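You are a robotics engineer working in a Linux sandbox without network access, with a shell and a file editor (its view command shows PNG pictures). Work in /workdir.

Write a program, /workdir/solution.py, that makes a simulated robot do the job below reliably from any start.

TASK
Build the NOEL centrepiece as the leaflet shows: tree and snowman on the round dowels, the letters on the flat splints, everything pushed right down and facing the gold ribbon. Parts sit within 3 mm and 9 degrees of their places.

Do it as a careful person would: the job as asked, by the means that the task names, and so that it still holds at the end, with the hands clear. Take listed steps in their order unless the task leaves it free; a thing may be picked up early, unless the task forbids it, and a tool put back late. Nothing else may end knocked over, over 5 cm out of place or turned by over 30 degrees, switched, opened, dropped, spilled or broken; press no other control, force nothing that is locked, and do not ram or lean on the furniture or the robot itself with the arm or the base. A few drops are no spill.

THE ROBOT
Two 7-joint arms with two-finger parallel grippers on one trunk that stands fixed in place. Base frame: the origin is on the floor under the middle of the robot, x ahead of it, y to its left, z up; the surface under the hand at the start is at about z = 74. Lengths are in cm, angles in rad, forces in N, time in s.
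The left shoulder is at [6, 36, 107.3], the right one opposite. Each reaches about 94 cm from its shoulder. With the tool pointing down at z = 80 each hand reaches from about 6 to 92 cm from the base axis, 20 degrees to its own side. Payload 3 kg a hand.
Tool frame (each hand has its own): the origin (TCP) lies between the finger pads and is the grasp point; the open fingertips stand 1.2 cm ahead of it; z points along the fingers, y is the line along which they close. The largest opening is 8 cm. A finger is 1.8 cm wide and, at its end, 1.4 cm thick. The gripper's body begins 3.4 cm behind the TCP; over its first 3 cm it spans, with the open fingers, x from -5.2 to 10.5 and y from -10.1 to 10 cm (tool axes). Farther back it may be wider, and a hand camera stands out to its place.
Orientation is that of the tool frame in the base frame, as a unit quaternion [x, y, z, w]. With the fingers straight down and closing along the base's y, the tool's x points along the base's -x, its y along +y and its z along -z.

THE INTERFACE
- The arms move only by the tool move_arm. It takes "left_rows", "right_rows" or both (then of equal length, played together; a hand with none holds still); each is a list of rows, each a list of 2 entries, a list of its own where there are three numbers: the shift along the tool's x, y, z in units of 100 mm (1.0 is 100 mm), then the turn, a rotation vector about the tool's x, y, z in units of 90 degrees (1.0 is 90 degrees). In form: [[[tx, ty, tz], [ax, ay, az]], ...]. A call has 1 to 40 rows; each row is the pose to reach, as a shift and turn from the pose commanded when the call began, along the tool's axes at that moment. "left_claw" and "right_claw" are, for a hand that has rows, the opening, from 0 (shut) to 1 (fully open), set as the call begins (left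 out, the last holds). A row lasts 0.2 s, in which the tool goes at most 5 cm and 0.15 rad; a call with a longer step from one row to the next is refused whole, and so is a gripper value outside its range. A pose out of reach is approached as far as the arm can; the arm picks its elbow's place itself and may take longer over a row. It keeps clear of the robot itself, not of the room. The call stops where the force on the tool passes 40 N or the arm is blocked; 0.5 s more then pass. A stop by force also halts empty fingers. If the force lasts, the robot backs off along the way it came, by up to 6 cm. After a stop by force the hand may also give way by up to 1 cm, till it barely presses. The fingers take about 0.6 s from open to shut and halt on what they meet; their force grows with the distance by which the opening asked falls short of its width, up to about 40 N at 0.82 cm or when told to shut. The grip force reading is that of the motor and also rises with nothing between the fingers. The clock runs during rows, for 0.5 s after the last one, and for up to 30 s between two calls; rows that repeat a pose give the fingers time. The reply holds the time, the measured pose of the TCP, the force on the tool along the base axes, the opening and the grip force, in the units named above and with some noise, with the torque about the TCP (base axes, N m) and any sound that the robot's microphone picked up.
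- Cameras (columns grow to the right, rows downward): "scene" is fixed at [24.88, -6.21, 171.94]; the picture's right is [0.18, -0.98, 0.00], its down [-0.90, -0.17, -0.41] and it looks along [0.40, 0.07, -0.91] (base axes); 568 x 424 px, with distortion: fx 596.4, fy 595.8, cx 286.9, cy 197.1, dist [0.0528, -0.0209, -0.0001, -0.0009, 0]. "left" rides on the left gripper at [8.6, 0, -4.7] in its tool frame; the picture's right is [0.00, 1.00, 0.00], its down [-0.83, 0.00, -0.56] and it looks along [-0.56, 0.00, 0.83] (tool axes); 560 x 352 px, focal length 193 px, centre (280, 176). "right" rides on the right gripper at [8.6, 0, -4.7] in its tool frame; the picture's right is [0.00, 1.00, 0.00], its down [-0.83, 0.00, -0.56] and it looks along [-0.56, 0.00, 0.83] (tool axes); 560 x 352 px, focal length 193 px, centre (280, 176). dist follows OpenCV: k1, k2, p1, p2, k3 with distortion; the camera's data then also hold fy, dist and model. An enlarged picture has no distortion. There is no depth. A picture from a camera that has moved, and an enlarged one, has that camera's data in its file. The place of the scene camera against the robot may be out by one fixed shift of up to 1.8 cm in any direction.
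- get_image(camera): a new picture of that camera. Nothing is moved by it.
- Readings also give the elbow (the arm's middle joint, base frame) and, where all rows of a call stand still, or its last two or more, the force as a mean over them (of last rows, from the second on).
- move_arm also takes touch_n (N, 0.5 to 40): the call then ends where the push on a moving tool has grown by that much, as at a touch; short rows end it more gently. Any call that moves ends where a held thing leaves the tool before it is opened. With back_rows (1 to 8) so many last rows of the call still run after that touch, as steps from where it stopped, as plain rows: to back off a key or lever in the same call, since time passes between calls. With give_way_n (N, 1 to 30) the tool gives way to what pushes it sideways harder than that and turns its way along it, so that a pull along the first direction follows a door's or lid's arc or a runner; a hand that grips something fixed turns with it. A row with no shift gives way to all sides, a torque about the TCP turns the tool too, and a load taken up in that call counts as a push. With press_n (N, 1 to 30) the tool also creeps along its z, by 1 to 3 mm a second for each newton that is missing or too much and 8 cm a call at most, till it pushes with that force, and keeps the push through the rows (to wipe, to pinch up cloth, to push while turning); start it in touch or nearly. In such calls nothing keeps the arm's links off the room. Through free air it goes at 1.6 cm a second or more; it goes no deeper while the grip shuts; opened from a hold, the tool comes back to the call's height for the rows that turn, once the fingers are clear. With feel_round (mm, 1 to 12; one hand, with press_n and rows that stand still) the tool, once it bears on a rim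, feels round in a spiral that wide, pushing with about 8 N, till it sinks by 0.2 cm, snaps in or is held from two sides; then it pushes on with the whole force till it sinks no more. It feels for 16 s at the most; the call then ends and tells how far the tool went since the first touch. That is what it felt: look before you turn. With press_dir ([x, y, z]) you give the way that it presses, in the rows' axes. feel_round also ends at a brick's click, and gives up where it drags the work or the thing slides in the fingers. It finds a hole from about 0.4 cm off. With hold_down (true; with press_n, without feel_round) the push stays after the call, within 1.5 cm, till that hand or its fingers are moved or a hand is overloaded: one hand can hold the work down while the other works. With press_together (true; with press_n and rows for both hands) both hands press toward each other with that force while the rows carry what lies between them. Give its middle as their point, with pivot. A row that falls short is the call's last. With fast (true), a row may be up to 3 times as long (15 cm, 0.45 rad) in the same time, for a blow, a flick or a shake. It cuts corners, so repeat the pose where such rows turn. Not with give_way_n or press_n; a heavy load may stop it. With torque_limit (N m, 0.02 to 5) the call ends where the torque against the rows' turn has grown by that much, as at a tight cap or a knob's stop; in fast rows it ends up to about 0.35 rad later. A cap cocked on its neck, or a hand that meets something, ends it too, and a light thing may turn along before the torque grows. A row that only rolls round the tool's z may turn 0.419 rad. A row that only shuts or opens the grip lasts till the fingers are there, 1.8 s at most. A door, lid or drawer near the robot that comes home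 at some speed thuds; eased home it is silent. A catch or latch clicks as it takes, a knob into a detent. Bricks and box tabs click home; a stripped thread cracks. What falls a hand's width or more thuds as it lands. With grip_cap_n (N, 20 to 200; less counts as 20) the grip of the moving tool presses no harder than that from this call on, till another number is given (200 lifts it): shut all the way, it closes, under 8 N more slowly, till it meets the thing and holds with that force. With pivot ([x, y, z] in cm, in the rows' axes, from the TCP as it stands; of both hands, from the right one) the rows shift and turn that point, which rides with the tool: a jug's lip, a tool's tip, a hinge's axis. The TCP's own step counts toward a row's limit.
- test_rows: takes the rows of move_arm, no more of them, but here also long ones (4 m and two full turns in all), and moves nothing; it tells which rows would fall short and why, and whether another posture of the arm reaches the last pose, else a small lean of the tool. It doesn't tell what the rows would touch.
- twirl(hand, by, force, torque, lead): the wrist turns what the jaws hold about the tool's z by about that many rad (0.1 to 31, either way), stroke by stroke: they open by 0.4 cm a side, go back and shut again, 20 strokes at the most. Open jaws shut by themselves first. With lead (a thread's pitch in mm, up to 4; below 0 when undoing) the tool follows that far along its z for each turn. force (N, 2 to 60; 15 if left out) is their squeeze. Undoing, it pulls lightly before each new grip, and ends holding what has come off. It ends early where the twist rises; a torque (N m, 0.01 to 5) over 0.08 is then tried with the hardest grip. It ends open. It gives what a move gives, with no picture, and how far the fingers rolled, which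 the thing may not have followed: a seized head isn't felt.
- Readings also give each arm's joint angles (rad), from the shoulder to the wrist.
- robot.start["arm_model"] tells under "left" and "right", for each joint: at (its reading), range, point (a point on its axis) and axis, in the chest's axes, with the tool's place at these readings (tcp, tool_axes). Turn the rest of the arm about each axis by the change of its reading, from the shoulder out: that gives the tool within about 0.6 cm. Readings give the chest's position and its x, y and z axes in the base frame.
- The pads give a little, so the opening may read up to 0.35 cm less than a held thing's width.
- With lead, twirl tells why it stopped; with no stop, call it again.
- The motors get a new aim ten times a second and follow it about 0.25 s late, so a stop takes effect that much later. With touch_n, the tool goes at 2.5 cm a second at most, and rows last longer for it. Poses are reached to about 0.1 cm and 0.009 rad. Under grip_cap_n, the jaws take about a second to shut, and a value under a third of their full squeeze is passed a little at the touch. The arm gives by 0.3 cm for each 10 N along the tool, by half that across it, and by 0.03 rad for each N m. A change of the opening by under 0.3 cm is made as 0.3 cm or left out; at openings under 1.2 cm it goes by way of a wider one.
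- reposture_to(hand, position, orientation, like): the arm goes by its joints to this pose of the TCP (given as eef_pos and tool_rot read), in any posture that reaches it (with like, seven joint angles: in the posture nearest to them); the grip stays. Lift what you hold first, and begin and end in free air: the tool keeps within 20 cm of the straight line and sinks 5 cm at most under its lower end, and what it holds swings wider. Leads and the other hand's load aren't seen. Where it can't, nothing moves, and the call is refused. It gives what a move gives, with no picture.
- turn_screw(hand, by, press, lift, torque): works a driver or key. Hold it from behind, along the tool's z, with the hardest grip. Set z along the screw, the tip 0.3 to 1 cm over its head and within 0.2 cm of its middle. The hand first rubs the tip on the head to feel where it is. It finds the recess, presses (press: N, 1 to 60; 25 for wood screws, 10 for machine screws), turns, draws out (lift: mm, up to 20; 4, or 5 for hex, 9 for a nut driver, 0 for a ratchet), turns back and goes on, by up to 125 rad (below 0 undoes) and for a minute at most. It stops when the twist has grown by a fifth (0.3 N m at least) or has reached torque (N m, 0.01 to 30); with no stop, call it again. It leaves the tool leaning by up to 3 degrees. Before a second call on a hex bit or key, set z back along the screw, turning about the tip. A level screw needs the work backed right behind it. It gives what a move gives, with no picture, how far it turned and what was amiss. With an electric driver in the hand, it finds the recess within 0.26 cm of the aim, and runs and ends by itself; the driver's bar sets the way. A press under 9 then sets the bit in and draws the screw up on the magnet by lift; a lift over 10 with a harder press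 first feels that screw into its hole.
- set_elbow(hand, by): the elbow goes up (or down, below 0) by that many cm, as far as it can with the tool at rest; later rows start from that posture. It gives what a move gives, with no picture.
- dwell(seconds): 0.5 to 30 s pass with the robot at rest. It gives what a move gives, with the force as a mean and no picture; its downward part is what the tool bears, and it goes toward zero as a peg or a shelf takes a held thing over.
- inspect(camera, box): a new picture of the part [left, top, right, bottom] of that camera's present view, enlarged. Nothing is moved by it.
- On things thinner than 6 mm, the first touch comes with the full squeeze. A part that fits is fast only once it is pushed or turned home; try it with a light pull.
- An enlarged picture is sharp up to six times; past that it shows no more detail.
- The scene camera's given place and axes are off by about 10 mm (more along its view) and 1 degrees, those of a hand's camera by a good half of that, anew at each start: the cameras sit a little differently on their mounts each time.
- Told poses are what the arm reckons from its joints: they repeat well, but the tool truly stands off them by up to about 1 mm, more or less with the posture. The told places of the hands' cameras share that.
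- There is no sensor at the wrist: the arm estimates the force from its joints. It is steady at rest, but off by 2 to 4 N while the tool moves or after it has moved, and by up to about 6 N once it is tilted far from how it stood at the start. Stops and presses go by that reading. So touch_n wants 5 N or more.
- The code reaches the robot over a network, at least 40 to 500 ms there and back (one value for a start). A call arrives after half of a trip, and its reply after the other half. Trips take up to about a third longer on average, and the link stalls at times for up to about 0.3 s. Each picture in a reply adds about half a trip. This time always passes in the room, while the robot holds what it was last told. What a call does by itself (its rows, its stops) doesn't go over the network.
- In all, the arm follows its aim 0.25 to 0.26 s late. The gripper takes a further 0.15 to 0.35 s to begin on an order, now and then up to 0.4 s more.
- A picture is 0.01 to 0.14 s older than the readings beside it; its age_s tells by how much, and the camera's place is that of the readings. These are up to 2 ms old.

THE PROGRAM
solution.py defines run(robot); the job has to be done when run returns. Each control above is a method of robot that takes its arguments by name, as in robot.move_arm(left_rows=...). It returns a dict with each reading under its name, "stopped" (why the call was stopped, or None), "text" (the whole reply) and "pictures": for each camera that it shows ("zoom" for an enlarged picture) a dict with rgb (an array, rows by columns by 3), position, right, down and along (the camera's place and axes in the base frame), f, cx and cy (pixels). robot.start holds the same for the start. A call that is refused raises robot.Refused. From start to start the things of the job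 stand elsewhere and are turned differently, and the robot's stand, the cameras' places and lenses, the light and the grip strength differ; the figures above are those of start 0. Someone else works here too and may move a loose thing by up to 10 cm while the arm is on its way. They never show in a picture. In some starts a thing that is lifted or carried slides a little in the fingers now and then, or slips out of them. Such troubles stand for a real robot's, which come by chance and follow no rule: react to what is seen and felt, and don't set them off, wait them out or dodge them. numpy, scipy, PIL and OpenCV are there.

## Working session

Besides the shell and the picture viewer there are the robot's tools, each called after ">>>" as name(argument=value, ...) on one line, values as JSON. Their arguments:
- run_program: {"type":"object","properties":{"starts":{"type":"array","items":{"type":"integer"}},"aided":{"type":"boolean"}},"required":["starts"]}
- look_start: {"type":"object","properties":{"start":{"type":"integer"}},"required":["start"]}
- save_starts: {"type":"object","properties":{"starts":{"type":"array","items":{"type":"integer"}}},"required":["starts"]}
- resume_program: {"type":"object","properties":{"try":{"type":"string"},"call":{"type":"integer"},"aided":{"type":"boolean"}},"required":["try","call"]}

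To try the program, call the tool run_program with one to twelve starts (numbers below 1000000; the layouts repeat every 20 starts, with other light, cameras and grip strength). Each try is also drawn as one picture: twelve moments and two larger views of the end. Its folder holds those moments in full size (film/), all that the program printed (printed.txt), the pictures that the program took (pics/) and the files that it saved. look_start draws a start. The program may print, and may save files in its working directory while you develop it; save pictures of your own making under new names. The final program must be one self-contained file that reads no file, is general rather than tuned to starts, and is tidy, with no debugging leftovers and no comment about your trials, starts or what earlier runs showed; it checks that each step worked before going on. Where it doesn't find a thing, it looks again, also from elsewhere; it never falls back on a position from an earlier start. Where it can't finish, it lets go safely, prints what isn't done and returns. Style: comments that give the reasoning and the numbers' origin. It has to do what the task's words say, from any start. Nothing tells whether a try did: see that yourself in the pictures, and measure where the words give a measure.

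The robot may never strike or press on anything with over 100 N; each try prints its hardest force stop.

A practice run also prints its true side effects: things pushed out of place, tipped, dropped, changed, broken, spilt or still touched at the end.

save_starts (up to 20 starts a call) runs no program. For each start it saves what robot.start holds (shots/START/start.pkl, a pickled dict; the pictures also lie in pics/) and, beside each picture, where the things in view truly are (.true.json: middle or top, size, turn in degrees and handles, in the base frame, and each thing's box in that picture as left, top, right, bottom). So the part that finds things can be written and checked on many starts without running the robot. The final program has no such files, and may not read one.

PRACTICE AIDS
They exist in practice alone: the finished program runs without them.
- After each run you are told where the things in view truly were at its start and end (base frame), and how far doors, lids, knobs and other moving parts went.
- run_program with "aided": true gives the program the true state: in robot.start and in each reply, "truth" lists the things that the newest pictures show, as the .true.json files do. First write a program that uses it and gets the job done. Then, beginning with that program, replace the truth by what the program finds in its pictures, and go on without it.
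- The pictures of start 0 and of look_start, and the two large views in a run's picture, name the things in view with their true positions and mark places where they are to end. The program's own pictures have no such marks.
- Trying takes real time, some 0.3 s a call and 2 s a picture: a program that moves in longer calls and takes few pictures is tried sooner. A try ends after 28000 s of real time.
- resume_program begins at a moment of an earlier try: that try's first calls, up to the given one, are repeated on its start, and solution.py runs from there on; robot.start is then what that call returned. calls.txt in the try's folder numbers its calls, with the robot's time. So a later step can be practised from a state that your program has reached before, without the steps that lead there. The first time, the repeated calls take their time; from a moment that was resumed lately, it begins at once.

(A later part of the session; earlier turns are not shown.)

```bash
cd /workdir/dev/src; cat a_head.py b_shape.py b_yparts.py
```

```text
"""Builds the NOEL centrepiece in the leaflet's order."""
import itertools
from collections import namedtuple

import cv2
import numpy as np
from scipy import linalg, ndimage
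from scipy.optimize import least_squares
from scipy.spatial import ConvexHull, KDTree
from scipy.spatial.transform import Rotation

# ---------------------------------------------------------------- geometry
# Lengths are in cm. A pose is a 4 x 4 matrix.

EX, EY, EZ = np.eye(3)


def unit(v):
    return np.asarray(v, float) / max(np.linalg.norm(v), 1e-12)


def turn(rotvec):
    return Rotation.from_rotvec(np.asarray(rotvec, float)).as_matrix()


def rotvec_of(matrix):
    return Rotation.from_matrix(matrix[:3, :3]).as_rotvec()


def pose(place=(0, 0, 0), axes=None):
    result = np.eye(4)
    result[:3, 3] = place
    if axes is not None:
        result[:3, :3] = axes
    return result


def squared(p):
    """The pose with its axes made square again, after rounding or many products."""
    return pose(p[:3, 3], turn(rotvec_of(p)))


def inverse(p):
    return pose(-p[:3, :3].T @ p[:3, 3], p[:3, :3].T)


def apply(p, points):
    return np.asarray(points, float) @ p[:3, :3].T + p[:3, 3]


def shifted(p, shift):
    return pose(p[:3, 3] + np.asarray(shift, float), p[:3, :3])


def at_height(p, z):
    return shifted(p, EZ * (z - p[2, 3]))


def wrap(angle):
    return (angle + np.pi) % (2 * np.pi) - np.pi


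def swing(a, b):
    """The shortest turn, as a rotation vector, that takes direction a to direction b."""
    axis = np.cross(a, b)
    if np.linalg.norm(axis) < 1e-9:
        axis = np.cross(a, EX if abs(a[0]) < 0.9 else EY) * 1e-9
    return unit(axis) * np.arctan2(np.linalg.norm(axis), np.dot(a, b))


def tilt_of(p):
    """How far a part's own z leans from upright."""
    return np.arccos(np.clip(p[2, 2], -1, 1))


def yaw_of(p):
    """A part's turn about the vertical, once its lean is taken out."""
    upright = turn(swing(p[:3, 2], EZ)) @ p[:3, :3]
    return np.arctan2(upright[1, 0], upright[0, 0])


def gap(a, b):
    """The distance and the angle between two poses."""
    return np.linalg.norm(a[:3, 3] - b[:3, 3]), np.linalg.norm(rotvec_of(a[:3, :3] @ b[:3, :3].T))
# ---------------------------------------------------------------- shapes

# Each paint is a box in log(red / green), log(blue / green) and brightness (the plinth's top is 1).
PAINTS = {
    "red": ((0.6, -0.5, 0.08), (9, 0.6, 9)),
    "green": ((-9, -9, 0.08), (-0.4, -0.2, 9)),
    "gold": ((0.0, -9, 0.12), (0.6, -0.5, 9)),
    "orange": ((0.35, -9, 0.3), (1.2, -0.2, 9)),
    "wood": ((0.05, -0.9, 0.12), (0.5, -0.15, 9)),
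    "cream": ((0.0, -0.4, 0.4), (0.2, -0.08, 9)),
    "white": ((-0.12, -0.2, 0.35), (0.14, 0.12, 9)),
    "black": ((-0.12, -0.2, 0), (0.25, 0.12, 0.36)),
    "dark": ((-9, -9, 0), (9, 9, 0.55)),
}
PAINT_BOXES = np.array(list(PAINTS.values()), np.float32)


def box(low, high):
    return np.array(list(itertools.product(*zip(low, high))), float)


def lathe(profile, facets=32):
    """Corner points of a solid turned about z, from its (radius, height) pairs."""
    angles = np.arange(facets) * 2 * np.pi / facets
    return np.array([(r * np.cos(a), r * np.sin(a), z) for r, z in profile for a in angles])


def prism(outline, thickness):
    """Corner points of a plate that faces -x, from its outline as a reader sees it (right, up)."""
    return np.array([(x, -u, z) for u, z in outline for x in (-thickness / 2, thickness / 2)])


class Convex:
    def __init__(self, corners):
        self.hull = ConvexHull(corners)
        self.corners = self.hull.points[self.hull.vertices]
        planes = np.unique(self.hull.equations.round(5), axis=0)
        self.normals, self.offsets = planes[:, :3], planes[:, 3]
        self.middle = self.corners.mean(0)
        self.radius = np.linalg.norm(corners - self.middle, axis=1).max()

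    def distance(self, points):
        """How far points lie outside, below 0 for those inside; a little short round corners."""
        return (points @ self.normals.T + self.offsets).max(-1)

    def hides(self, eye, points):
        """Which points have this piece between themselves and the eye."""
        rays = points - eye
        hidden = np.sum(np.cross(rays, self.middle - eye) ** 2, 1) < self.radius ** 2 * np.sum(rays ** 2, 1)
        if hidden.any():
            slope = rays[hidden] @ self.normals.T + 1e-12
            crossing = -(self.normals @ eye + self.offsets) / slope
            enter = np.where(slope < 0, crossing, 0).max(1, initial=0)
            hidden[hidden] = enter < np.where(slope > 0, crossing, 1).min(1, initial=1)
        return hidden

    def edges(self, spacing):
        """Rows of (point, tangent, one face's normal, the other's, length) along the edges."""
        hull, rows = self.hull, []
        for face, corner in np.argwhere(hull.neighbors > np.arange(len(hull.neighbors))[:, None]):
            first, second = hull.equations[[face, hull.neighbors[face, corner]], :3]
            if first @ second < 0.99999:
                a, b = hull.points[np.delete(hull.simplices[face], corner)]
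                length = np.linalg.norm(b - a)
                count = max(round(length / spacing), 1)
                rows += [(*(a + s * (b - a)), *((b - a) / length), *first, *second, length / count)
                         for s in (np.arange(count) + 0.5) / count]
        return np.array(rows)

    def skin(self, spacing):
        """Points all over the surface."""
        points = [self.corners]
        for a, b, c in self.hull.points[self.hull.simplices]:
            count = int(np.ceil(max(np.linalg.norm([b - a, c - a, c - b], axis=1)) / spacing * 1.5))
            steps = np.array([(i, j) for i in range(count + 1) for j in range(count + 1 - i)]) / count
            points.append(a + steps @ (b - a, c - a))
        points = np.vstack(points)
        return points[np.unique(np.round(points / spacing * 1.3), axis=0, return_index=True)[1]]


class Shape:
    """A union of painted convex pieces, with sample points on the edges that a camera can see.
    Marks are painted circles on it: (paint, middle, normal, radius)."""

    def __init__(self, pieces, marks=(), spacing=0.2):
        self.paint, self.marks = pieces[0][0], marks
        self.pieces = [Convex(corners) for _, corners in pieces]
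        self.corners = np.vstack([piece.corners for piece in self.pieces])
        self.middle = (self.corners.min(0) + self.corners.max(0)) / 2
        self.radius = np.linalg.norm(self.corners - self.middle, axis=1).max()
        self.skin = np.vstack([piece.skin(2 * spacing) for piece in self.pieces])
        self.core = np.vstack([(piece.corners + piece.middle) / 2 for piece in self.pieces])
        rows, paints = [], []
        for (paint, _), piece in zip(pieces, self.pieces):
            edges = piece.edges(spacing)
            # An edge that lies on an earlier piece is there already, or is none. Nor is there
            # one where a later piece carries on from either face.
            for other in self.pieces[:len(rows)]:
                edges = edges[other.distance(edges[:, :3]) > 1e-3]
            for other in self.pieces[len(rows) + 1:]:
                for a, b in ((6, 9), (9, 6)):
                    probe = edges[:, :3] + 0.02 * edges[:, a:a + 3] - 0.005 * edges[:, b:b + 3]
                    edges = edges[other.distance(probe) > 0]
            rows.append(np.c_[edges, edges[:, 6:9] + edges[:, 9:12], np.zeros(len(edges))])
            paints += [paint] * len(edges)
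        for paint, middle, normal, radius in marks:
            for out in lathe([(1, 0)], 12) @ turn(swing(EZ, normal)).T:
                rows.append([[*(middle + radius * out), *np.cross(normal, out), *normal, *normal, 0.2, *out, 1]])
                paints.append(paint)
        rows = np.vstack(rows)
        self.points, self.tangents, self.first, self.second = np.split(rows[:, :12], 4, 1)
        self.lengths, self.outward, self.marked = rows[:, 12], rows[:, 13:16], rows[:, 16] > 0
        self.paints = np.array([list(PAINTS).index(paint) for paint in paints])
        self.sharp = np.sum(self.first * self.second, 1) < np.cos(0.6)
        # Sight is tested just off the surface; a hole's rim lies under its chamfer.
        self.lifted = self.points + np.where(self.marked[:, None], 0.2, 0.015) * (self.first + self.second) / 2

    def distance(self, points):
        return np.min([piece.distance(points) for piece in self.pieces], 0)

    def holds(self, points):
        """Whether any of the points lies well inside: a quarter of the way to a piece's middle."""
        return any(piece.distance(points).min() < piece.distance(piece.middle) / 4 for piece in self.pieces)

    def hides(self, eye, points):
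        return np.any([piece.hides(eye, points) for piece in self.pieces], 0)

    def visible(self, eye):
        """The samples that show as edges from the eye, and which of them are creases, not outline."""
        rays = eye - self.points
        rays /= np.linalg.norm(rays, axis=1)[:, None]
        first, second = np.sum(rays * self.first, 1), np.sum(rays * self.second, 1)
        crease = (first > 0.1) & (second > 0.1) & self.sharp
        shown = np.where(self.marked, first > 0.4, crease | (first * second < 0))
        index = np.flatnonzero(shown & (np.abs(np.sum(rays * self.tangents, 1)) < 0.93))
        index = index[~self.hides(eye, self.lifted[index])]
        return index, crease[index]
# ---------------------------------------------------------------- the kit
# Sizes are as measured in close pictures of the kit. A part's frame lies in the middle of its foot, on
# its hole or slot, z up; in its place its axes are the plinth's, so its front faces -x.


def bar(left, right, low, high):
    return [(left, low), (right, low), (right, high), (left, high)]


def letter_shape(outlines):
    return Shape([("red", prism(outline, 2.0)) for outline in outlines])


def letter_o():
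    corner = [(1.15 + 1.4 * np.cos(a), 1.7 + 1.4 * np.sin(a)) for a in np.radians((0, 30, 60, 90))]
    quarters = list(itertools.product((-1, 1), repeat=2))
    sides = [[(s * u, 3.1 + t * v) for u, v in [*corner, (1.05, 3.1)] for t in (-1, 1)] for s in (-1, 1)]
    ends = [bar(-1.15, 1.15, 0, 1.5), bar(-1.15, 1.15, 4.7, 6.2)]
    fillets = [[(s * u, 3.1 + t * v) for u, v in ((1.05, 1.6), (0.6, 1.6), (1.05, 1.15))] for s, t in quarters]
    return letter_shape(sides + ends + fillets)


def tier_shape(radius, top):
    return Shape([("green", lathe([(radius, 0), (radius, 0.72), (top, 1.93)]))],
                 [("dark", EZ * 1.83, EZ, 0.32), ("dark", EZ * 0.1, -EZ, 0.32)])


def star_shape():
    tips = [((1.9, 0.85)[k % 2] * np.sin(k * np.pi / 5), 2.6 + (1.9, 0.85)[k % 2] * np.cos(k * np.pi / 5))
            for k in range(10)]
    points = [prism([(0, 2.6), tips[k - 1], tips[k], tips[k + 1]], 1.0) for k in range(0, 10, 2)]
    foot = [lathe([(1.0, 0), (1.0, 0.18), (0.7, 0.35)], 24), lathe([(0.55, 0.2), (0.55, 1.5), (0.3, 2.0)], 24)]
    return Shape([("gold", piece) for piece in points + foot])


def ball_shape(radius, height, beads, extras=()):
    """A ball with its middle at a height, bored through; beads are (paint, bearing, elevation, radius)."""
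    angles = np.linspace(-1, 1, 13) * np.arccos(0.45 / radius)
    marks = [("dark", EZ * (height + s * (radius - 0.15)), s * EZ, 0.32) for s in (1, -1)]
    for paint, bearing, elevation, size in beads:
        out = turn(EZ * bearing) @ (-np.cos(elevation), 0, np.sin(elevation))
        marks.append((paint, EZ * height + out * (radius + 0.03), out, size))
    return Shape([("white", lathe([(radius * np.cos(a), height + radius * np.sin(a)) for a in angles], 24)), *extras],
                 marks)


DOWEL = Shape([("wood", lathe([(0.135, 0), (0.3, 0.35), (0.3, 10.55), (0.135, 10.9)], 16))])
SPLINT = Shape([("wood", np.vstack([box((-0.15, -0.4, 0.25), (0.15, 0.4, 2.95)),
                                    box((-0.063, -0.24, 0), (0.063, 0.24, 3.2))]))], spacing=0.1)
TIERS = [tier_shape(*radii) for radii in ((2.8, 1.7), (2.3, 1.2), (1.8, 0.7), (1.3, 0.6))]
STAR = star_shape()
BODY = ball_shape(2.5, 2.28, [("red", 0, elevation, 0.2) for elevation in (0.45, 0.09, -0.25)])
HEAD = ball_shape(1.95, 1.78, [("black", bearing, 0.29, 0.17) for bearing in (-0.38, 0.38)],
                  [("orange", lathe([(0.27, 1.8), (0.05, 2.92)], 12) @ turn(EY * -np.pi / 2).T + EZ * 1.75)])
HAT = Shape([("black", lathe([(1.7, 0), (1.7, 0.24)])), ("red", lathe([(1.11, 0.24), (1.11, 0.73)])),
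             ("black", lathe([(1.1, 0.73), (1.11, 2.1)]))])
# The N's slot is under its left leg, the others' in their middles.
LETTER_N = letter_shape([bar(-0.75, 0.75, 0, 6.2), bar(2.85, 4.35, 0, 6.2),
                         [(-0.75, 6.2), (0.75, 6.2), (4.35, 0), (2.85, 0)]])
LETTER_O = letter_o()
LETTER_E = letter_shape([bar(-2.25, -0.65, 0, 6.2), bar(-0.65, 2.25, 0, 1.5), bar(-0.65, 1.75, 2.4, 3.8),
                         bar(-0.65, 2.25, 4.7, 6.2)])
LETTER_L = letter_shape([bar(-2.2, -0.6, 0, 6.2), bar(-0.6, 2.2, 0, 1.5)])

DOWEL_RACK = Shape([("wood", box((-1.3, -3.3, 0), (1.3, 3.3, 2.4)))])
SPLINT_RACK = Shape([("wood", box((-1.3, -5.2, 0), (1.3, 5.2, 1.4)))])
# The leaflet leans back on its props; its frame lies under the middle of its lower edge.
LEAFLET = Shape([("cream", np.array([(x, y, z) for x, z in ((0, 0.4), (15.3, 26.9), (19.3, 0), (0.7, 0))
                                     for y in (-21, 21)]))], spacing=0.8)
```

```bash
cd /workdir/dev/src; cat c_view.py c_wsearch.py
```

```text
# ---------------------------------------------------------------- pictures


class View:
    """A hand camera's picture with the camera's pose."""

    def __init__(self, data, arm):
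        told = pose(data["position"], np.array([data["right"], data["down"], data["along"]]).T)
        self.tool = squared(told @ inverse(MOUNT))
        self.camera = self.tool @ arm.mount
        self.f, self.middle = data["f"], np.array([data["cx"], data["cy"]])
        self.rgb = data["rgb"]
        self.height, self.width = self.rgb.shape[:2]
        self.opening, self.load, self.gains = arm.width, arm.load, arm.gains
        self.blurs, self.maps = {}, {}

    def project(self, points):
        seen = (np.asarray(points) - self.camera[:3, 3]) @ self.camera[:3, :3]
        return self.f * seen[..., :2] / np.maximum(seen[..., 2:], 0.5) + self.middle

    def scale(self, points):
        """Pixels per cm at points."""
        return self.f / np.maximum((points - self.camera[:3, 3]) @ self.camera[:3, 2], 0.5)

    def inside(self, pixels, border=1):
        return ((pixels >= border) & (pixels <= (self.width - 1 - border, self.height - 1 - border))).all(-1)

    def colours(self, blur):
        """The picture with the plinth's white as (1, 1, 1), blurred by about that many pixels."""
        level = max(round(2 * np.log2(blur)), -1)
        if level not in self.blurs:
            self.blurs[level] = cv2.GaussianBlur(self.rgb * self.gains.astype(np.float32), (0, 0), 2 ** (level / 2))
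        return self.blurs[level]

    def paint_maps(self, paint, tolerance):
        """Where the paint shows, and where its edges run for each of eight directions of their
        normals, smeared by the tolerance in pixels."""
        size = 2 * int(np.ceil(tolerance)) + 1
        if (paint, size) not in self.maps:
            colours = self.colours(1)
            painted = likeness(colours, list(PAINTS).index(paint))
            dx, dy = (cv2.Sobel(colours, -1, *order, scale=0.25) for order in ((1, 0), (0, 1)))
            xx, xy, yy = (dx * dx).sum(2), (dx * dy).sum(2), (dy * dy).sum(2)
            contrast = np.sqrt(xx + yy) / (colours.max(2) + 0.15)
            strength = contrast / (contrast + 0.06) * (contrast > 0.025) * cv2.dilate(painted, np.ones((5, 5)))
            direction = np.arctan2(2 * xy, xx - yy)  # twice the normal's angle
            edges = [strength * np.maximum(np.cos(direction - k * np.pi / 4), 0) ** 2 for k in range(8)]
            edges = [cv2.blur(cv2.dilate(np.uint8(255 * edge), np.ones((size - 2,) * 2)), (size,) * 2) for edge in edges]
            self.maps[paint, size] = np.uint8(255 * painted), np.array(edges)
        return self.maps[paint, size]

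    def nearest(self, points):
        """Row and column indexes of the pixels that show the points."""
        pixels = (self.project(points) + 0.5).astype(np.int32)
        return np.clip(pixels[..., 1], 0, self.height - 1), np.clip(pixels[..., 0], 0, self.width - 1)


def sample(image, pixels):
    """Bilinear lookup of an array of pixel places."""
    flat = np.asarray(pixels, np.float32).reshape(-1, 2)
    padded = np.pad(flat, ((0, -len(flat) % 1024), (0, 0))).reshape(-1, 1024, 2)
    values = cv2.remap(image, padded, None, cv2.INTER_LINEAR, borderMode=cv2.BORDER_REPLICATE)
    return values.reshape(-1, *image.shape[2:])[:len(flat)].reshape(*pixels.shape[:-1], *image.shape[2:])


def stitch(quarters):
    """One picture from four. Each has its own exposure, so they are evened out at the seams."""
    def beside(left, right):
        ratio = np.median((right[:, 0].sum(1) + 1) / (left[:, -1].sum(1) + 1)) ** 0.5
        return np.hstack([left * ratio, right / ratio]).astype(np.float32)

    upper, lower = (beside(*pair).swapaxes(0, 1) for pair in np.float32(quarters).reshape(2, 2, *quarters[0].shape))
    return np.ascontiguousarray(beside(upper, lower).swapaxes(0, 1))


def likeness(colours, paints):
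    """From 0 to 1, how well colours fit paints (indexes into PAINTS)."""
    logs = np.log(colours + 0.03)
    traits = np.stack([logs[..., 0] - logs[..., 1], logs[..., 2] - logs[..., 1], colours.max(-1)], -1)
    margin = np.minimum(traits - PAINT_BOXES[paints, 0], PAINT_BOXES[paints, 1] - traits)
    return np.clip(1 + margin / np.float32((0.15, 0.15, 0.1)), 0, 1).prod(-1)


# ---------------------------------------------------------------- fitting a shape to pictures


def outline(shape, placed, view, others=()):
    """The edge samples of a shape that a view shows: their indexes, which are creases, their
    places, pixels and outward normals in the picture. Others are (shape, pose) pairs that may hide it."""
    eye = view.camera[:3, 3]
    index, crease = shape.visible(apply(np.linalg.inv(placed), eye))
    points = apply(placed, shape.points[index])
    pixels = view.project(points)
    keep = view.inside(pixels, 4)
    middle = apply(placed, shape.middle) - eye
    for other, where in others:
        apart = np.linalg.norm(np.cross(unit(middle), apply(where, other.middle) - eye))
        if apart < shape.radius + other.radius:
            back = inverse(where)
            keep &= ~other.hides(apply(back, eye), apply(back @ placed, shape.lifted[index]))
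    index, crease, points, pixels = index[keep], crease[keep], points[keep], pixels[keep]
    along = view.project(points + 0.01 * shape.tangents[index] @ placed[:3, :3].T) - pixels
    normals = along[:, ::-1] * (1, -1) / np.maximum(np.linalg.norm(along, axis=1), 1e-9)[:, None]
    out = view.project(points + 0.01 * shape.outward[index] @ placed[:3, :3].T) - pixels
    return index, crease, points, pixels, normals * np.where(np.sum(out * normals, 1) < 0, -1, 1)[:, None]


def find_edges(view, pixels, normals, paints, crease, reach):
    """For each sample, the offset in pixels to the best edge within reach (pixels) along its
    normal that has the sample's paint on its inner side, and how sure that edge is (0 to 1)."""
    step = max(reach / 8, 0.75)
    count = max(int(np.ceil(reach / step)), 3)
    lines = pixels[:, None] + normals[:, None] * step * np.arange(-count - 4, count + 5)[:, None]
    image, aside = view.colours(0.8 * step), (normals[:, ::-1] * (1, -1))[:, None] * 1.5 * step
    colours = sample(image, np.stack([lines - aside, lines, lines + aside])).mean(0)
    fits = likeness(colours, paints[:, None])
    slope = np.linalg.norm(colours[:, 4:-2] - colours[:, 2:-4], axis=2)
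    before, peak, after = slope[:, :-2], slope[:, 1:-1], slope[:, 2:]
    inner, outer = np.maximum(fits[:, :-8], fits[:, 2:-6]), fits[:, 8:]
    contrast = peak / (colours[:, 4:-4].max(2) + 0.15)
    sure = np.clip((contrast - 0.012) / 0.04, 0, 1) * inner * ((peak >= before) & (peak > after))
    sure *= np.where(crease[:, None], outer, 1)
    places = np.arange(-count, count + 1)
    merit = sure * np.minimum(contrast, 0.3) ** 0.5 * np.where(crease[:, None], 1, 1 - 0.6 * outer)
    best = np.argmax(merit * np.exp(-(places / count) ** 2), 1)
    before, peak, after, sure = (a[np.arange(len(best)), best] for a in (before, peak, after, sure))
    fraction = np.clip(0.5 * (after - before) / np.maximum(2 * peak - before - after, 1e-6), -0.5, 0.5)
    return (places[best] + fraction) * step, sure


def squashed(view, factor):
    """Foam in the grip shows scaled along the closing line: that map of space."""
    return view.tool @ np.diag([1, factor, 1, 1]) @ inverse(view.tool)


def fit(shape, guess, views, others=(), reaches=(0.4, 0.25, 0.12, 0.08), spread=(1, 1, 1, 0.5, 0.5, 0.5),
        axes=np.eye(3), pivot=None, squash=(1, 1e-4), slack=0.06):
    """Moves a shape from a guessed pose until its edges lie on those in the views, searching
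    within each of the reaches (cm) in turn. The guess is trusted to the spread: shifts of the pivot
    along, and turns about, the axes. Squash is the guess and spread of a held part's scaling.
    Each view may be out of place by the slack, as the arm's error changes with its posture.
    Returns the pose, the share of the edges that were found (0 to 1), and their length in cm."""
    pivot = shape.middle if pivot is None else pivot
    spread = np.r_[spread, squash[1], [slack] * 3 * len(views)]
    basis = linalg.block_diag(axes, axes, np.eye(len(spread) - 6)) * spread
    total, placed = np.zeros(len(spread)), guess  # the total is in spreads
    for reach in (*reaches, None):
        rows, misses, weights, found, seen = [], [], [], 0, 0
        centre, changes = apply(placed, pivot), basis @ total
        for view, column in zip(views, itertools.count(7, 3)):
            warp = pose(changes[column:column + 3]) @ squashed(view, squash[0] + changes[6])
            index, crease, points, pixels, normals = outline(shape, warp @ placed, view, [*others, *in_the_way(view, shape)])
            if len(index) < 4:
                continue
            scale = view.scale(points)
            offsets, sure = find_edges(view, pixels, normals, shape.paints[index], crease,
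                                       (reach or 0.08) * np.median(scale))
            # The direction in space in which a sample has to move to cross its edge fastest.
            across = np.c_[normals, -np.sum(normals * (pixels - view.middle), 1) / view.f] @ view.camera[:3, :3].T
            pulled, closing, plain = across @ warp[:3, :3], view.tool[:3, 1], apply(placed, shape.points[index])
            rows.append(np.zeros((len(index), len(spread))))
            rows[-1][:, :6] = np.c_[pulled, np.cross(plain - centre, pulled)]
            rows[-1][:, 6] = (across @ closing) * ((plain - view.tool[:3, 3]) @ closing)
            rows[-1][:, column:column + 3] = across
            misses.append(offsets / scale)
            lengths = shape.lengths[index] * np.where(crease, 0.5, 1)
            # An edge is good to 0.2 mm and half a pixel; each cm of it counts as one measurement.
            noise = np.hypot(0.02, 0.5 / scale)
            weights.append(np.c_[sure * lengths / noise ** 2, np.hypot(1.5 * noise, 0.3 * (reach or 0))])
            found += np.sum(sure * lengths * np.exp(-(misses[-1] / noise / 2.2) ** 2))
            seen += lengths.sum()
        if not rows:
            return guess, 0, 0
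        if reach is None:
            return squared(placed), found / seen, seen
        rows, misses, (weights, widths) = np.vstack(rows) @ basis, np.concatenate(misses), np.vstack(weights).T
        step = np.zeros(len(spread))
        for widening in (3, 2, 1.3, 1, 1):
            robust = weights / (1 + ((misses - rows @ step) / (widening * widths)) ** 2) ** 2
            step = np.linalg.solve(rows.T * robust @ rows + np.eye(len(step)), rows.T * robust @ misses - total)
        total += step
        change = basis @ step
        placed = pose(centre + change[:3], turn(change[3:6])) @ pose(-centre) @ placed
# ---------------------------------------------------------------- searching for a shape


def best_views(views, point, count=5):
    """The views that show a point largest."""
    return sorted((v for v in views if v.inside(v.project(point), 15) and v.scale(point) < v.f / 6),
                  key=lambda v: -v.scale(point))[:count]


def turns_about_z(axes, count, span=2 * np.pi):
    return [turn(EZ * span * k / count) @ axes for k in range(count)]


def painted_cells(paint, cells, views, cell):
    """Those ground cells near which most views agree that something of this paint stands."""
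    standing = np.zeros(len(cells), bool)
    for height in (0.3, 1.0, 2.0):
        points, votes, seeing = cells + EZ * height, 0, 0
        for view in views:
            sees = view.inside(view.project(points))
            votes = votes + sees * view.paint_maps(paint, 2.5)[0][view.nearest(points)] / 255
            seeing = seeing + sees
        standing |= (votes > 0.55 * seeing) & (votes > 1.2)
    near = KDTree(cells[standing]).query(cells, distance_upper_bound=5 * cell)[0] if standing.any() else np.inf
    return cells[np.isfinite(near) & np.ones(len(cells), bool)]


def search(shape, stances, cells, views, count=6, tile=6.0, tolerance=2.5):
    """The poses, among the stances (axes) set down on the cells, whose outlines lie best on
    edges of the shape's paint. Within a tile the outline is taken to be the same."""
    found = []
    tiles = np.unique(cells[:, :2] // tile, axis=0, return_inverse=True)[1].ravel()
    for group in (cells[tiles == k] for k in np.unique(tiles)):
        centre = group.mean(0)
        chosen = best_views(views, centre + EZ)
        for axes in stances if len(chosen) > 1 else ():
            middle = axes @ shape.middle
            placed = pose(centre - (*middle[:2], (shape.corners @ axes[2]).min()), axes)
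            body = apply(placed, 0.8 * shape.skin[::max(len(shape.skin) // 12, 1)] + 0.2 * shape.middle)
            scores = []
            for view in chosen:
                index, _, points, _, normals = outline(shape, placed, view)
                keep = np.flatnonzero(shape.paints[index] == list(PAINTS).index(shape.paint))
                if len(keep) > 10:
                    keep = keep[np.linspace(0, len(keep) - 1, 48).astype(int)]
                    painted, edges = view.paint_maps(shape.paint, tolerance)
                    directions = np.round(np.arctan2(normals[keep, 1], normals[keep, 0]) * 8 / np.pi).astype(int) % 8
                    shifts = (group - centre)[:, None]
                    scores.append(edges[(directions, *view.nearest(points[keep] + shifts))].mean(1)
                                  * (0.3 + painted[view.nearest(body + shifts)].mean(1) / 255))
            if len(scores) > 1:
                score = np.sum(scores, 0) / (len(scores) + 0.3)
                found.append((score.max(), shifted(placed, group[score.argmax()] - centre)))
    kept = []
    for _, placed in sorted(found, key=lambda entry: -entry[0]):
        if all(np.linalg.norm(apply(placed, shape.middle) - apply(other, shape.middle)) > 0.8
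               or gap(placed, other)[1] > 0.7 for other in kept):
            kept.append(placed)
            if len(kept) == count:
                break
    return kept


def turn_ball(shape, placed, views, others=()):
    """A ball's outline says nothing of its turn: this is the turn that puts its bore, beads and
    nose on spots of their paints."""
    ball = shape.pieces[0].middle
    spots = [(paint, middle, 0.35) for paint, middle, *_ in shape.marks]
    spots += [("orange", piece.middle, -0.2) for piece in shape.pieces[1:]]
    heights = np.linspace(1, -1, 300)
    ups = np.c_[np.sqrt(1 - heights ** 2) * np.cos(2.4 * np.arange(300)),
                np.sqrt(1 - heights ** 2) * np.sin(2.4 * np.arange(300)), heights]  # an even spiral
    choices = np.array([turn(swing(EZ, up)) for up in ups])[:, None] @ np.array(turns_about_z(np.eye(3), 48))
    choices = choices.reshape(-1, 3, 3)
    centre, score = apply(placed, ball), 0.3 * (choices[:, 2, 2] > 0.999)  # most often it stands
    for view in views:
        scale, eye = view.scale(centre), view.camera[:3, 3]
        fine, coarse = view.colours(0.05 * scale), view.colours(0.4 * scale)
        contrast = np.clip(np.linalg.norm(fine - coarse, axis=2) / (coarse.max(2) + 0.1) / 0.3 - 0.2, 0, 1)
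        contrast *= fine.min(2) < coarse.min(2)
        for paint, middle, facing in spots:
            shown = cv2.GaussianBlur(likeness(fine, list(PAINTS).index(paint)) * contrast, (0, 0), 0.15 * scale)
            arms = choices @ (middle - ball)
            sees = arms @ unit(eye - centre) > facing * np.linalg.norm(middle - ball)
            for other, where in others:
                if other.hides(apply(inverse(where), eye), apply(inverse(where), centre[None]))[0]:
                    sees &= False
            score = score + sees * (np.minimum(2 * shown[view.nearest(centre + arms)], 1) - 0.15)
    return pose(centre, choices[score.argmax()]) @ pose(-ball)
```

```bash
cd /workdir/dev/src; cat c_xplinth.py d_arm.py d_hand.py
```

```text
# ---------------------------------------------------------------- the plinth and the cameras' mounts

# The plinth's frame lies in the middle of its top, x away from the gold ribbon, y to the left.
PLINTH_SIZE = (12.4, 25.6, 2.8)
PLINTH_TOP = 77.7  # a first guess: the table's 74, the board's 0.9 and the plinth's 2.8
HOLES = np.array([[2.5, 7.19, 0], [2.5, -7.19, 0],
                  [-3.69, 10.65, 0], [-3.69, 2.56, 0], [-3.69, -3.45, 0], [-3.69, -9.09, 0]])
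BORES = HOLES - (0, 0, 0.12)  # a hole turns dark under its chamfer
BOARD_TOP, TABLE_TOP = -2.8, -3.7
PLINTH = Shape([("white", box((-6.2, -12.8, BOARD_TOP), (6.2, 12.8, 0)))], spacing=0.5)
# The board, with the brackets that hold the plinth's corners.
BOARD = Shape([("dark", box((-12, -38, TABLE_TOP - 3), (18, 38, BOARD_TOP)))]
              + [("wood", box((4.0 * s, 10.2 * t, BOARD_TOP), (7.2 * s, 13.8 * t, BOARD_TOP + 0.95)))
                 for s in (-1, 1) for t in (-1, 1)], spacing=1)


def guess_plinth(views):
    """The bright rectangle of the plinth's size that has darker ground on all four sides."""
    cell, best = 0.4, (0, None)
    steps = np.arange(-45, 45, cell)
    grid = np.stack([*np.meshgrid(steps, steps, indexing="ij"), np.zeros((len(steps),) * 2)], -1)
    nx, ny, band = round(PLINTH_SIZE[0] / cell), round(PLINTH_SIZE[1] / cell), 4
    logs = [np.log(v.rgb.min(2).astype(np.float32) + 10) for v in views]
    for yaw in np.radians(np.arange(-88, 90, 4)):
        frame = pose((52, 0, PLINTH_TOP), turn(EZ * yaw))
        score = 0
        for view, image in zip(views, logs):
            pixels = view.project(apply(frame, grid))
            flat = sample(image, pixels)
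            across, along = cv2.blur(flat, (ny - band, band)), cv2.blur(flat, (band, nx - band))
            # The strips outside lie 4 cm out, past the plinth's own white flanks.
            sides = [np.roll(strips, s * (n // 2 - band), axis) - np.roll(strips, s * (n // 2 + 2 * band), axis)
                     for strips, n, axis in ((across, nx, 0), (along, ny, 1)) for s in (1, -1)]
            even = np.sqrt(np.maximum(cv2.blur(flat ** 2, (ny - band, nx - band))
                                      - cv2.blur(flat, (ny - band, nx - band)) ** 2, 0))
            score = score + np.maximum(np.min(sides, 0) + 0.5 * np.mean(sides, 0) - 3 * even, 0) * view.inside(pixels)
        i, j = np.unravel_index(np.argmax(score), score.shape)
        if score[i, j] > best[0]:
            best = score[i, j], pose(apply(frame, grid[i, j]), frame[:3, :3])
    return best[1]


def dark_spots(view, plinth):
    """The middles of the small dark spots on bright ground."""
    grey = view.rgb.astype(np.float32).mean(2)
    scale = view.scale(plinth[:3, 3])
    size = int(1.3 * scale) | 1
    ground = cv2.morphologyEx(cv2.GaussianBlur(grey, (0, 0), 1), cv2.MORPH_CLOSE, np.ones((size, size), np.uint8))
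    ratio = grey / np.maximum(ground, 1)
    labels, _ = ndimage.label(ratio < 0.62)
    weight = np.clip((0.72 - ratio) / 0.2, 0, 1)
    spots = []
    for index, box in enumerate(ndimage.find_objects(labels), 1):
        wide = tuple(slice(max(s.start - 2, 0), s.stop + 2) for s in box)
        spot = labels[wide] == index
        if 0.04 < spot.sum() / scale ** 2 < 1.2:
            row, column = ndimage.center_of_mass(weight[wide] * ndimage.binary_dilation(spot, iterations=2))
            spots.append((column + wide[1].start, row + wide[0].start))
    return np.array(spots).reshape(-1, 2)


def hole_near(view, mouth):
    """The point, level with a hole's supposed mouth, where the view shows a hole within 4 mm of it; or None."""
    bore, eye = mouth + BORES[0] - HOLES[0], view.camera[:3, 3]
    for spot in dark_spots(view, pose(mouth)):
        ray = view.camera[:3, :3] @ (*(spot - view.middle) / view.f, 1)
        off = eye + ray * (bore - eye)[2] / ray[2] - bore
        if np.linalg.norm(off) < 0.4:
            return mouth + off
    return None


def match_holes(view, plinth):
    """The pixels of the plinth's holes (NaN where none is seen) and how well they fit: the dark
    spots that match the pattern best when it is slid by up to 4 cm, turned and scaled a little."""
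    spots, scale = dark_spots(view, plinth) @ (1, 1j), view.scale(plinth[:3, 3])
    expected = view.project(apply(plinth, BORES)) @ (1, 1j)
    near = [spots[abs(spots - e) < 4 * scale] for e in expected]
    best = 3.0, np.full(len(BORES), complex(np.nan, np.nan))
    for i, j in itertools.combinations(range(len(BORES)), 2):
        for a, b in itertools.product(near[i], near[j]):
            factor = (b - a) / (expected[j] - expected[i])
            if abs(factor - 1) < 0.2:
                distance = abs((a + factor * (expected - expected[i]))[:, None] - spots) / scale
                fit = np.clip(1 - (distance.min(1) / 0.8) ** 2, 0, 1)
                if fit.sum() > best[0]:
                    best = fit.sum(), np.where(fit > 0, spots[distance.argmin(1)], complex(np.nan, np.nan))
    return np.c_[best[1].real, best[1].imag], best[0]


def calibrate(views, pixels, plinth):
    """The camera's true mount and the plinth's pose that best explain the holes in all views.
    Returns them with the typical miss in cm."""
    def unpack(x):
        return MOUNT @ pose(x[:3], turn(x[3:6])), pose(plinth[:3, 3] + x[6:9], turn(x[9:]) @ plinth[:3, :3])

    def misses(x):
        mount, frame = unpack(x)
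        found = []
        for view, seen in zip(views, pixels):
            view.camera = view.tool @ mount
            found.append((view.project(apply(frame, BORES)) - seen) / view.scale(frame[:3, 3]))
        found = np.concatenate(found).ravel()
        return found[np.isfinite(found)]

    def residuals(x):
        # Spreads: 0.2 mm for a hole; the mount's stated error of 6 mm and 0.6 degrees; a level top.
        frame = unpack(x)[1]
        return np.r_[misses(x) / 0.02, x[:3] / (0.5, 0.5, 1.0), x[3:6] / 0.012, frame[:2, 2] / 0.003]

    x = least_squares(residuals, np.zeros(12), x_scale=[1, 1, 1, 0.05, 0.05, 0.05] * 2).x
    x = least_squares(residuals, x, loss="soft_l1", x_scale=[1, 1, 1, 0.05, 0.05, 0.05] * 2).x
    return (*unpack(x), np.percentile(np.abs(misses(x)), 75))


def white_gains(views, plinth):
    """The factors that turn the plinth's top into (1, 1, 1), whatever the light and the camera."""
    points = apply(plinth, [(x, y, 0) for x in np.linspace(-2.5, 5, 6) for y in (-11, -9.5, -5, -3, -1, 1, 3, 5, 9.5, 11)])
    colours = np.vstack([sample(np.float32(view.rgb), view.project(points))[view.inside(view.project(points))]
                         for view in views])
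    unclipped = colours[colours.max(1) < 250]
    colours = unclipped if len(unclipped) > 20 else colours
    return 1 / (np.median(colours / colours.mean(1)[:, None], 0) * np.median(colours.mean(1)))
# ---------------------------------------------------------------- the arms

DOWN = np.diag([-1.0, 1.0, -1.0])  # fingers straight down, closing along the base's y
# A hand camera in its tool frame, from the robot's data. Columns: right, down, along.
MOUNT = pose((8.58, 0, -4.63), np.array([[0, 1, 0], [-0.8268, 0, -0.5625], [-0.5625, 0, 0.8268]]).T)
CAMERA_F, CAMERA_SIZE = 193.4, (560, 352)
FULL_OPENING = 8.0

Load = namedtuple("Load", "part grip pose")  # what a hand holds, how, and its pose in the tool frame


class Mishap(Exception):
    """A step did not go as planned."""


def tool_pose(place, yaw=0.0, lean=(0, 0, 0)):
    """The tool pointing down, turned by yaw about the vertical, then leaned by a rotation vector."""
    return pose(place, turn(lean) @ turn(EZ * yaw) @ DOWN)


def yaw_and_lean(tool):
    lean = swing(-EZ, tool[:3, 2])
    flat = turn(-lean) @ tool[:3, :3] @ DOWN
    return np.arctan2(flat[1, 0], flat[0, 0]), lean


class Arm:
    """One arm with its camera. Rows are relative to the commanded pose, which no reading
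    gives, so that pose is tracked here as the aim."""

    def __init__(self, robot, name, both):
        self.robot, self.name, self.both = robot, name, both
        self.side = 1 if name == "left" else -1
        self.shoulder = np.array([6.0, 36.0 * self.side, 107.3])
        self.mount, self.gains = MOUNT, np.ones(3)  # the camera's true mount and white, once calibrated
        self.trim = np.eye(4)  # from the TCP's reading to the TCP that goes with the camera's told place
        self.load = None
        self.read(robot.start)
        self.aim = self.measured

    def read(self, reply):
        axes = Rotation.from_quat(reply[self.name + "_tool_rot"]).as_matrix()
        self.measured = pose(reply[self.name + "_eef_pos"], axes) @ self.trim
        self.force = np.array(reply[self.name + "_contact_force"])
        self.width = reply[self.name + "_gripper_width"]

    def wrist_yaw(self, tool):
        """The tool's yaw, unwrapped to what the last joint can reach, and the margin to that
        joint's stops. The joint reads about the yaw less the bearing from the shoulder, and
        runs from -3.65 to 2.08 rad (mirrored in the two arms)."""
        away = tool[:3, 3] - self.shoulder
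        middle = np.arctan2(away[1], away[0]) - self.side * 0.785
        off = wrap(yaw_and_lean(tool)[0] - middle)
        return middle + off, 2.86 - abs(off)

    def stretch(self, tool):
        """How far the wrist is from the shoulder. By the arm's model it lies 21 cm behind the TCP
        and 8.8 cm off the tool's axis, on the arm's side."""
        away = apply(tool, EZ * -21) - self.shoulder
        return np.hypot(away @ tool[:3, 2], np.linalg.norm(np.cross(away, tool[:3, 2])) - 8.8)

    def strain(self, tool):
        """A cost for leaning the tool and for nearing a joint's stop. The elbow is straight at a stretch
        of 72 cm and shut at 21; there the arm swings into a posture that reaches less."""
        margin, lean, stretch = self.wrist_yaw(tool)[1], np.arccos(np.clip(-tool[2, 2], -1, 1)), self.stretch(tool)
        if margin < 0.1 or lean > 1.1 or not 23 < stretch < 70:
            return np.inf
        return (2 * max(0.5 - margin, 0) - 0.02 * margin + 0.1 * max(stretch - 60, 28 - stretch, 0) + 0.01 * stretch
                + 1.5 * lean ** 2)

    def between(self, start, goals, step=4.0, turn_step=0.13):
        """Poses on straight lines from start through the goals, turning the way round that the wrist allows."""
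        poses = []
        for a, b in zip([start, *goals], goals):
            ends = np.array([(*p[:3, 3], self.wrist_yaw(p)[0], *yaw_and_lean(p)[1]) for p in (a, b)])
            change = ends[1] - ends[0]
            angle = abs(change[3]) + np.linalg.norm(change[4:])
            count = int(np.ceil(max(np.linalg.norm(change[:3]) / step, angle / turn_step, 1e-6)))
            poses += [tool_pose(v[:3], v[3], v[4:]) for v in np.linspace(*ends, count + 1)[1:]]
        return poses

    def rows(self, poses):
        back = inverse(self.aim)
        return {self.name + "_rows": [[list((back @ p)[:3, 3] / 10), list(rotvec_of(back @ p) / (np.pi / 2))]
                                      for p in poses]}

    def reaches(self, *goals):
        """Whether the arm can follow straight lines through the goals."""
        if min(map(self.stretch, self.between(self.aim, goals, 3, 0.3))) < min(22.5, self.stretch(self.aim)):
            return False
        try:
            return "fall short" not in self.robot.test_rows(**self.rows(self.between(self.aim, goals, 20, 0.7)))["text"]
        except self.robot.Refused:
            return False

    def play(self, poses, **options):
        """One call through the poses. Returns why it stopped, or None."""
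        reply = self.robot.move_arm(**self.rows(poses), **options)
        why, self.aim = reply["stopped"], poses[-1]
        for arm in self.both:
            arm.read(reply)
            # After a stop both arms carry on from where they stand.
            distance, angle = gap(arm.aim, arm.measured)
            if reply["stopped"] or distance > 0.6 or angle > 0.04:
                arm.aim = arm.measured
                why = why or ("the arm fell short" if arm is self else None)
        return why

    def attempt(self, *goals, step=4.0, opening=None, **options):
        """Moves along straight lines through the goals. Returns why it stopped, or None."""
        if opening is not None:
            options[self.name + "_claw"] = float(opening / FULL_OPENING)
        poses = [*self.between(self.aim, goals, step), goals[-1]]  # the repeat lets it settle
        while poses:
            # A row's turn is a rotation vector from the call's first pose: keep it under half a turn.
            count = next((i for i, p in enumerate(poses[:40]) if gap(self.aim, p)[1] > 2.8), 40)
            why = self.play(poses[:count], **options)
            if why:
                return why
            poses = poses[count:]
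        return None

    def move(self, *goals, **options):
        why = self.attempt(*goals, **options)
        if why:
            raise Mishap(why)

    def claw(self, opening, **options):
        """Sets the fingers and waits for them: they start up to 0.75 s late and take up to 1 s."""
        self.attempt(*[self.aim] * 6, opening=opening, **options)

    def view(self, reply, camera):
        """The view in a reply. Hand and eye have to agree, so the readings are trimmed to it."""
        view = View(reply["pictures"][camera], self)
        change = inverse(self.measured) @ view.tool
        self.trim, self.aim, self.measured = squared(self.trim @ change), squared(self.aim @ change), view.tool
        return view

    def picture(self, points=None):
        """A picture, enlarged to the given points if there are any."""
        if points is None:
            return self.view(self.robot.get_image(camera=self.name), self.name)
        seen = apply(inverse(self.measured @ self.mount), points)
        size = np.array(CAMERA_SIZE, float)
        pixels = np.clip(CAMERA_F * seen[:, :2] / np.maximum(seen[:, 2:], 1) + size / 2, 0, size)
        low, high = pixels.min(0), pixels.max(0)
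        half = size / 2 * np.clip(((high - low) / size).max(), 1 / 6, 1)  # sharp up to six times
        middle = np.clip((low + high) / 2, half, size - half)
        window = [int(round(v)) for v in (*(middle - half), *(middle + half))]
        return self.view(self.robot.inspect(camera=self.name, box=window), "zoom")

    def panorama(self):
        """The camera's whole view at twice the size, from its four quarters."""
        width, height = CAMERA_SIZE[0] // 2, CAMERA_SIZE[1] // 2
        quarters = [self.robot.inspect(camera=self.name, box=[x, y, x + width, y + height])["pictures"]["zoom"]
                    for y in (0, height) for x in (0, width)]
        return View({**quarters[0], "rgb": stitch([quarter["rgb"] for quarter in quarters])}, self)
# ---------------------------------------------------------------- room for the hand

# One finger in the tool frame, its pad's face on y = 0: the tip, then the shank that flares out behind.
FINGER = Shape([("white", box((-0.92, -0.03, -0.9), (0.92, 1.48, 1.2))),
                ("white", np.vstack([box((-0.95, 0.6, -0.9), (0.95, 1.48, -0.89)),
                                     box((-1.1, 1.6, -3.6), (1.1, 2.8, -2.3))]))], spacing=0.15)
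PAD_MIDDLE = 0.3  # ahead of the TCP
# The rest of the hand as it shows in the other hand's camera, grown by 2 mm: the palm's front and
# back, the box beside it, the camera's stalk, the camera and the wrist.
HAND_SKIN = np.vstack([Convex(corners).skin(spacing) for corners, spacing in (
    (box((-2.5, -10.4, -6), (2.5, 10.4, -3.2)), 0.5), (box((-3.2, -10.4, -11), (3.2, 10.4, -5.8)), 0.7),
    (box((-5.4, -1.8, -8.2), (-2.5, 1.8, -4.4)), 0.5), (box((2, -0.9, -9.2), (8, 0.9, -4.8)), 0.5),
    (box((7.1, -2, -8.2), (11.5, 2, -3.4)), 0.5), (lathe([(5.7, -10.8), (7, -28)], 16), 1.0))])


def in_the_way(view, shape):
    """What the hand puts between its camera and a shape: its fingers and what they hold."""
    things = [(FINGER, pose(EY * side * view.opening / 2, turn(EZ * np.pi * (side < 0)))) for side in (1, -1)]
    if view.load and view.load.part.shape is not shape:
        things.append((view.load.part.shape, view.load.pose))
    return [(thing, view.tool @ where) for thing, where in things]


def hand_points(*openings):
    """Points all over the hand, with the fingers at each of the openings."""
    return np.vstack([HAND_SKIN] + [(FINGER.skin + EY * opening / 2) * (1, side, 1)
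                                    for side in (1, -1) for opening in openings])


class Relief:
    """How high things stand over each cell of the table. The hand always comes and leaves straight
    down and up, so what is clear of this relief is clear on the way, too."""
    CELL, CORNER, SIZE = 0.125, np.array([10.0, -70.0]), np.array([880, 1120])

    def __init__(self, things, floor):
        heights = np.full(self.SIZE, floor, np.float32)
        for shape, placed in things:
            for piece in shape.pieces:
                corners = self.cells(apply(placed, piece.corners))
                window = tuple(map(slice, corners.min(0), corners.max(0) + 1))
                places = np.moveaxis(np.mgrid[window], 0, -1) * self.CELL + self.CORNER - placed[:2, 3]
                normals = piece.normals @ placed[:3, :3].T
                slopes = np.where(np.abs(normals[:, 2]) < 1e-6, 1e-6, normals[:, 2])
                levels = placed[2, 3] - (places @ normals[:, :2].T + piece.offsets) / slopes
                top, bottom = levels[..., slopes > 0].min(-1), levels[..., slopes < 0].max(-1)
                heights[window] = np.maximum(heights[window], np.where(top > bottom, top, floor))
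        self.grown = {0: heights}

    def cells(self, points):
        return np.clip(np.rint((points[..., :2] - self.CORNER) / self.CELL).astype(int), 0, self.SIZE - 1)

    def heights(self, points, berth=0):
        """The height of the highest thing within a berth of each point, seen from above."""
        if berth not in self.grown:
            size = 2 * round(berth / self.CELL) + 1
            self.grown[berth] = cv2.dilate(self.grown[0], cv2.getStructuringElement(cv2.MORPH_ELLIPSE, (size, size)))
        return self.grown[berth][tuple(self.cells(points).T)]

    def rise(self, points, berth):
        """How far points have to be raised to be clear by a berth; below 0 if they are clear."""
        return (self.heights(points, berth) - points[:, 2]).max()
```

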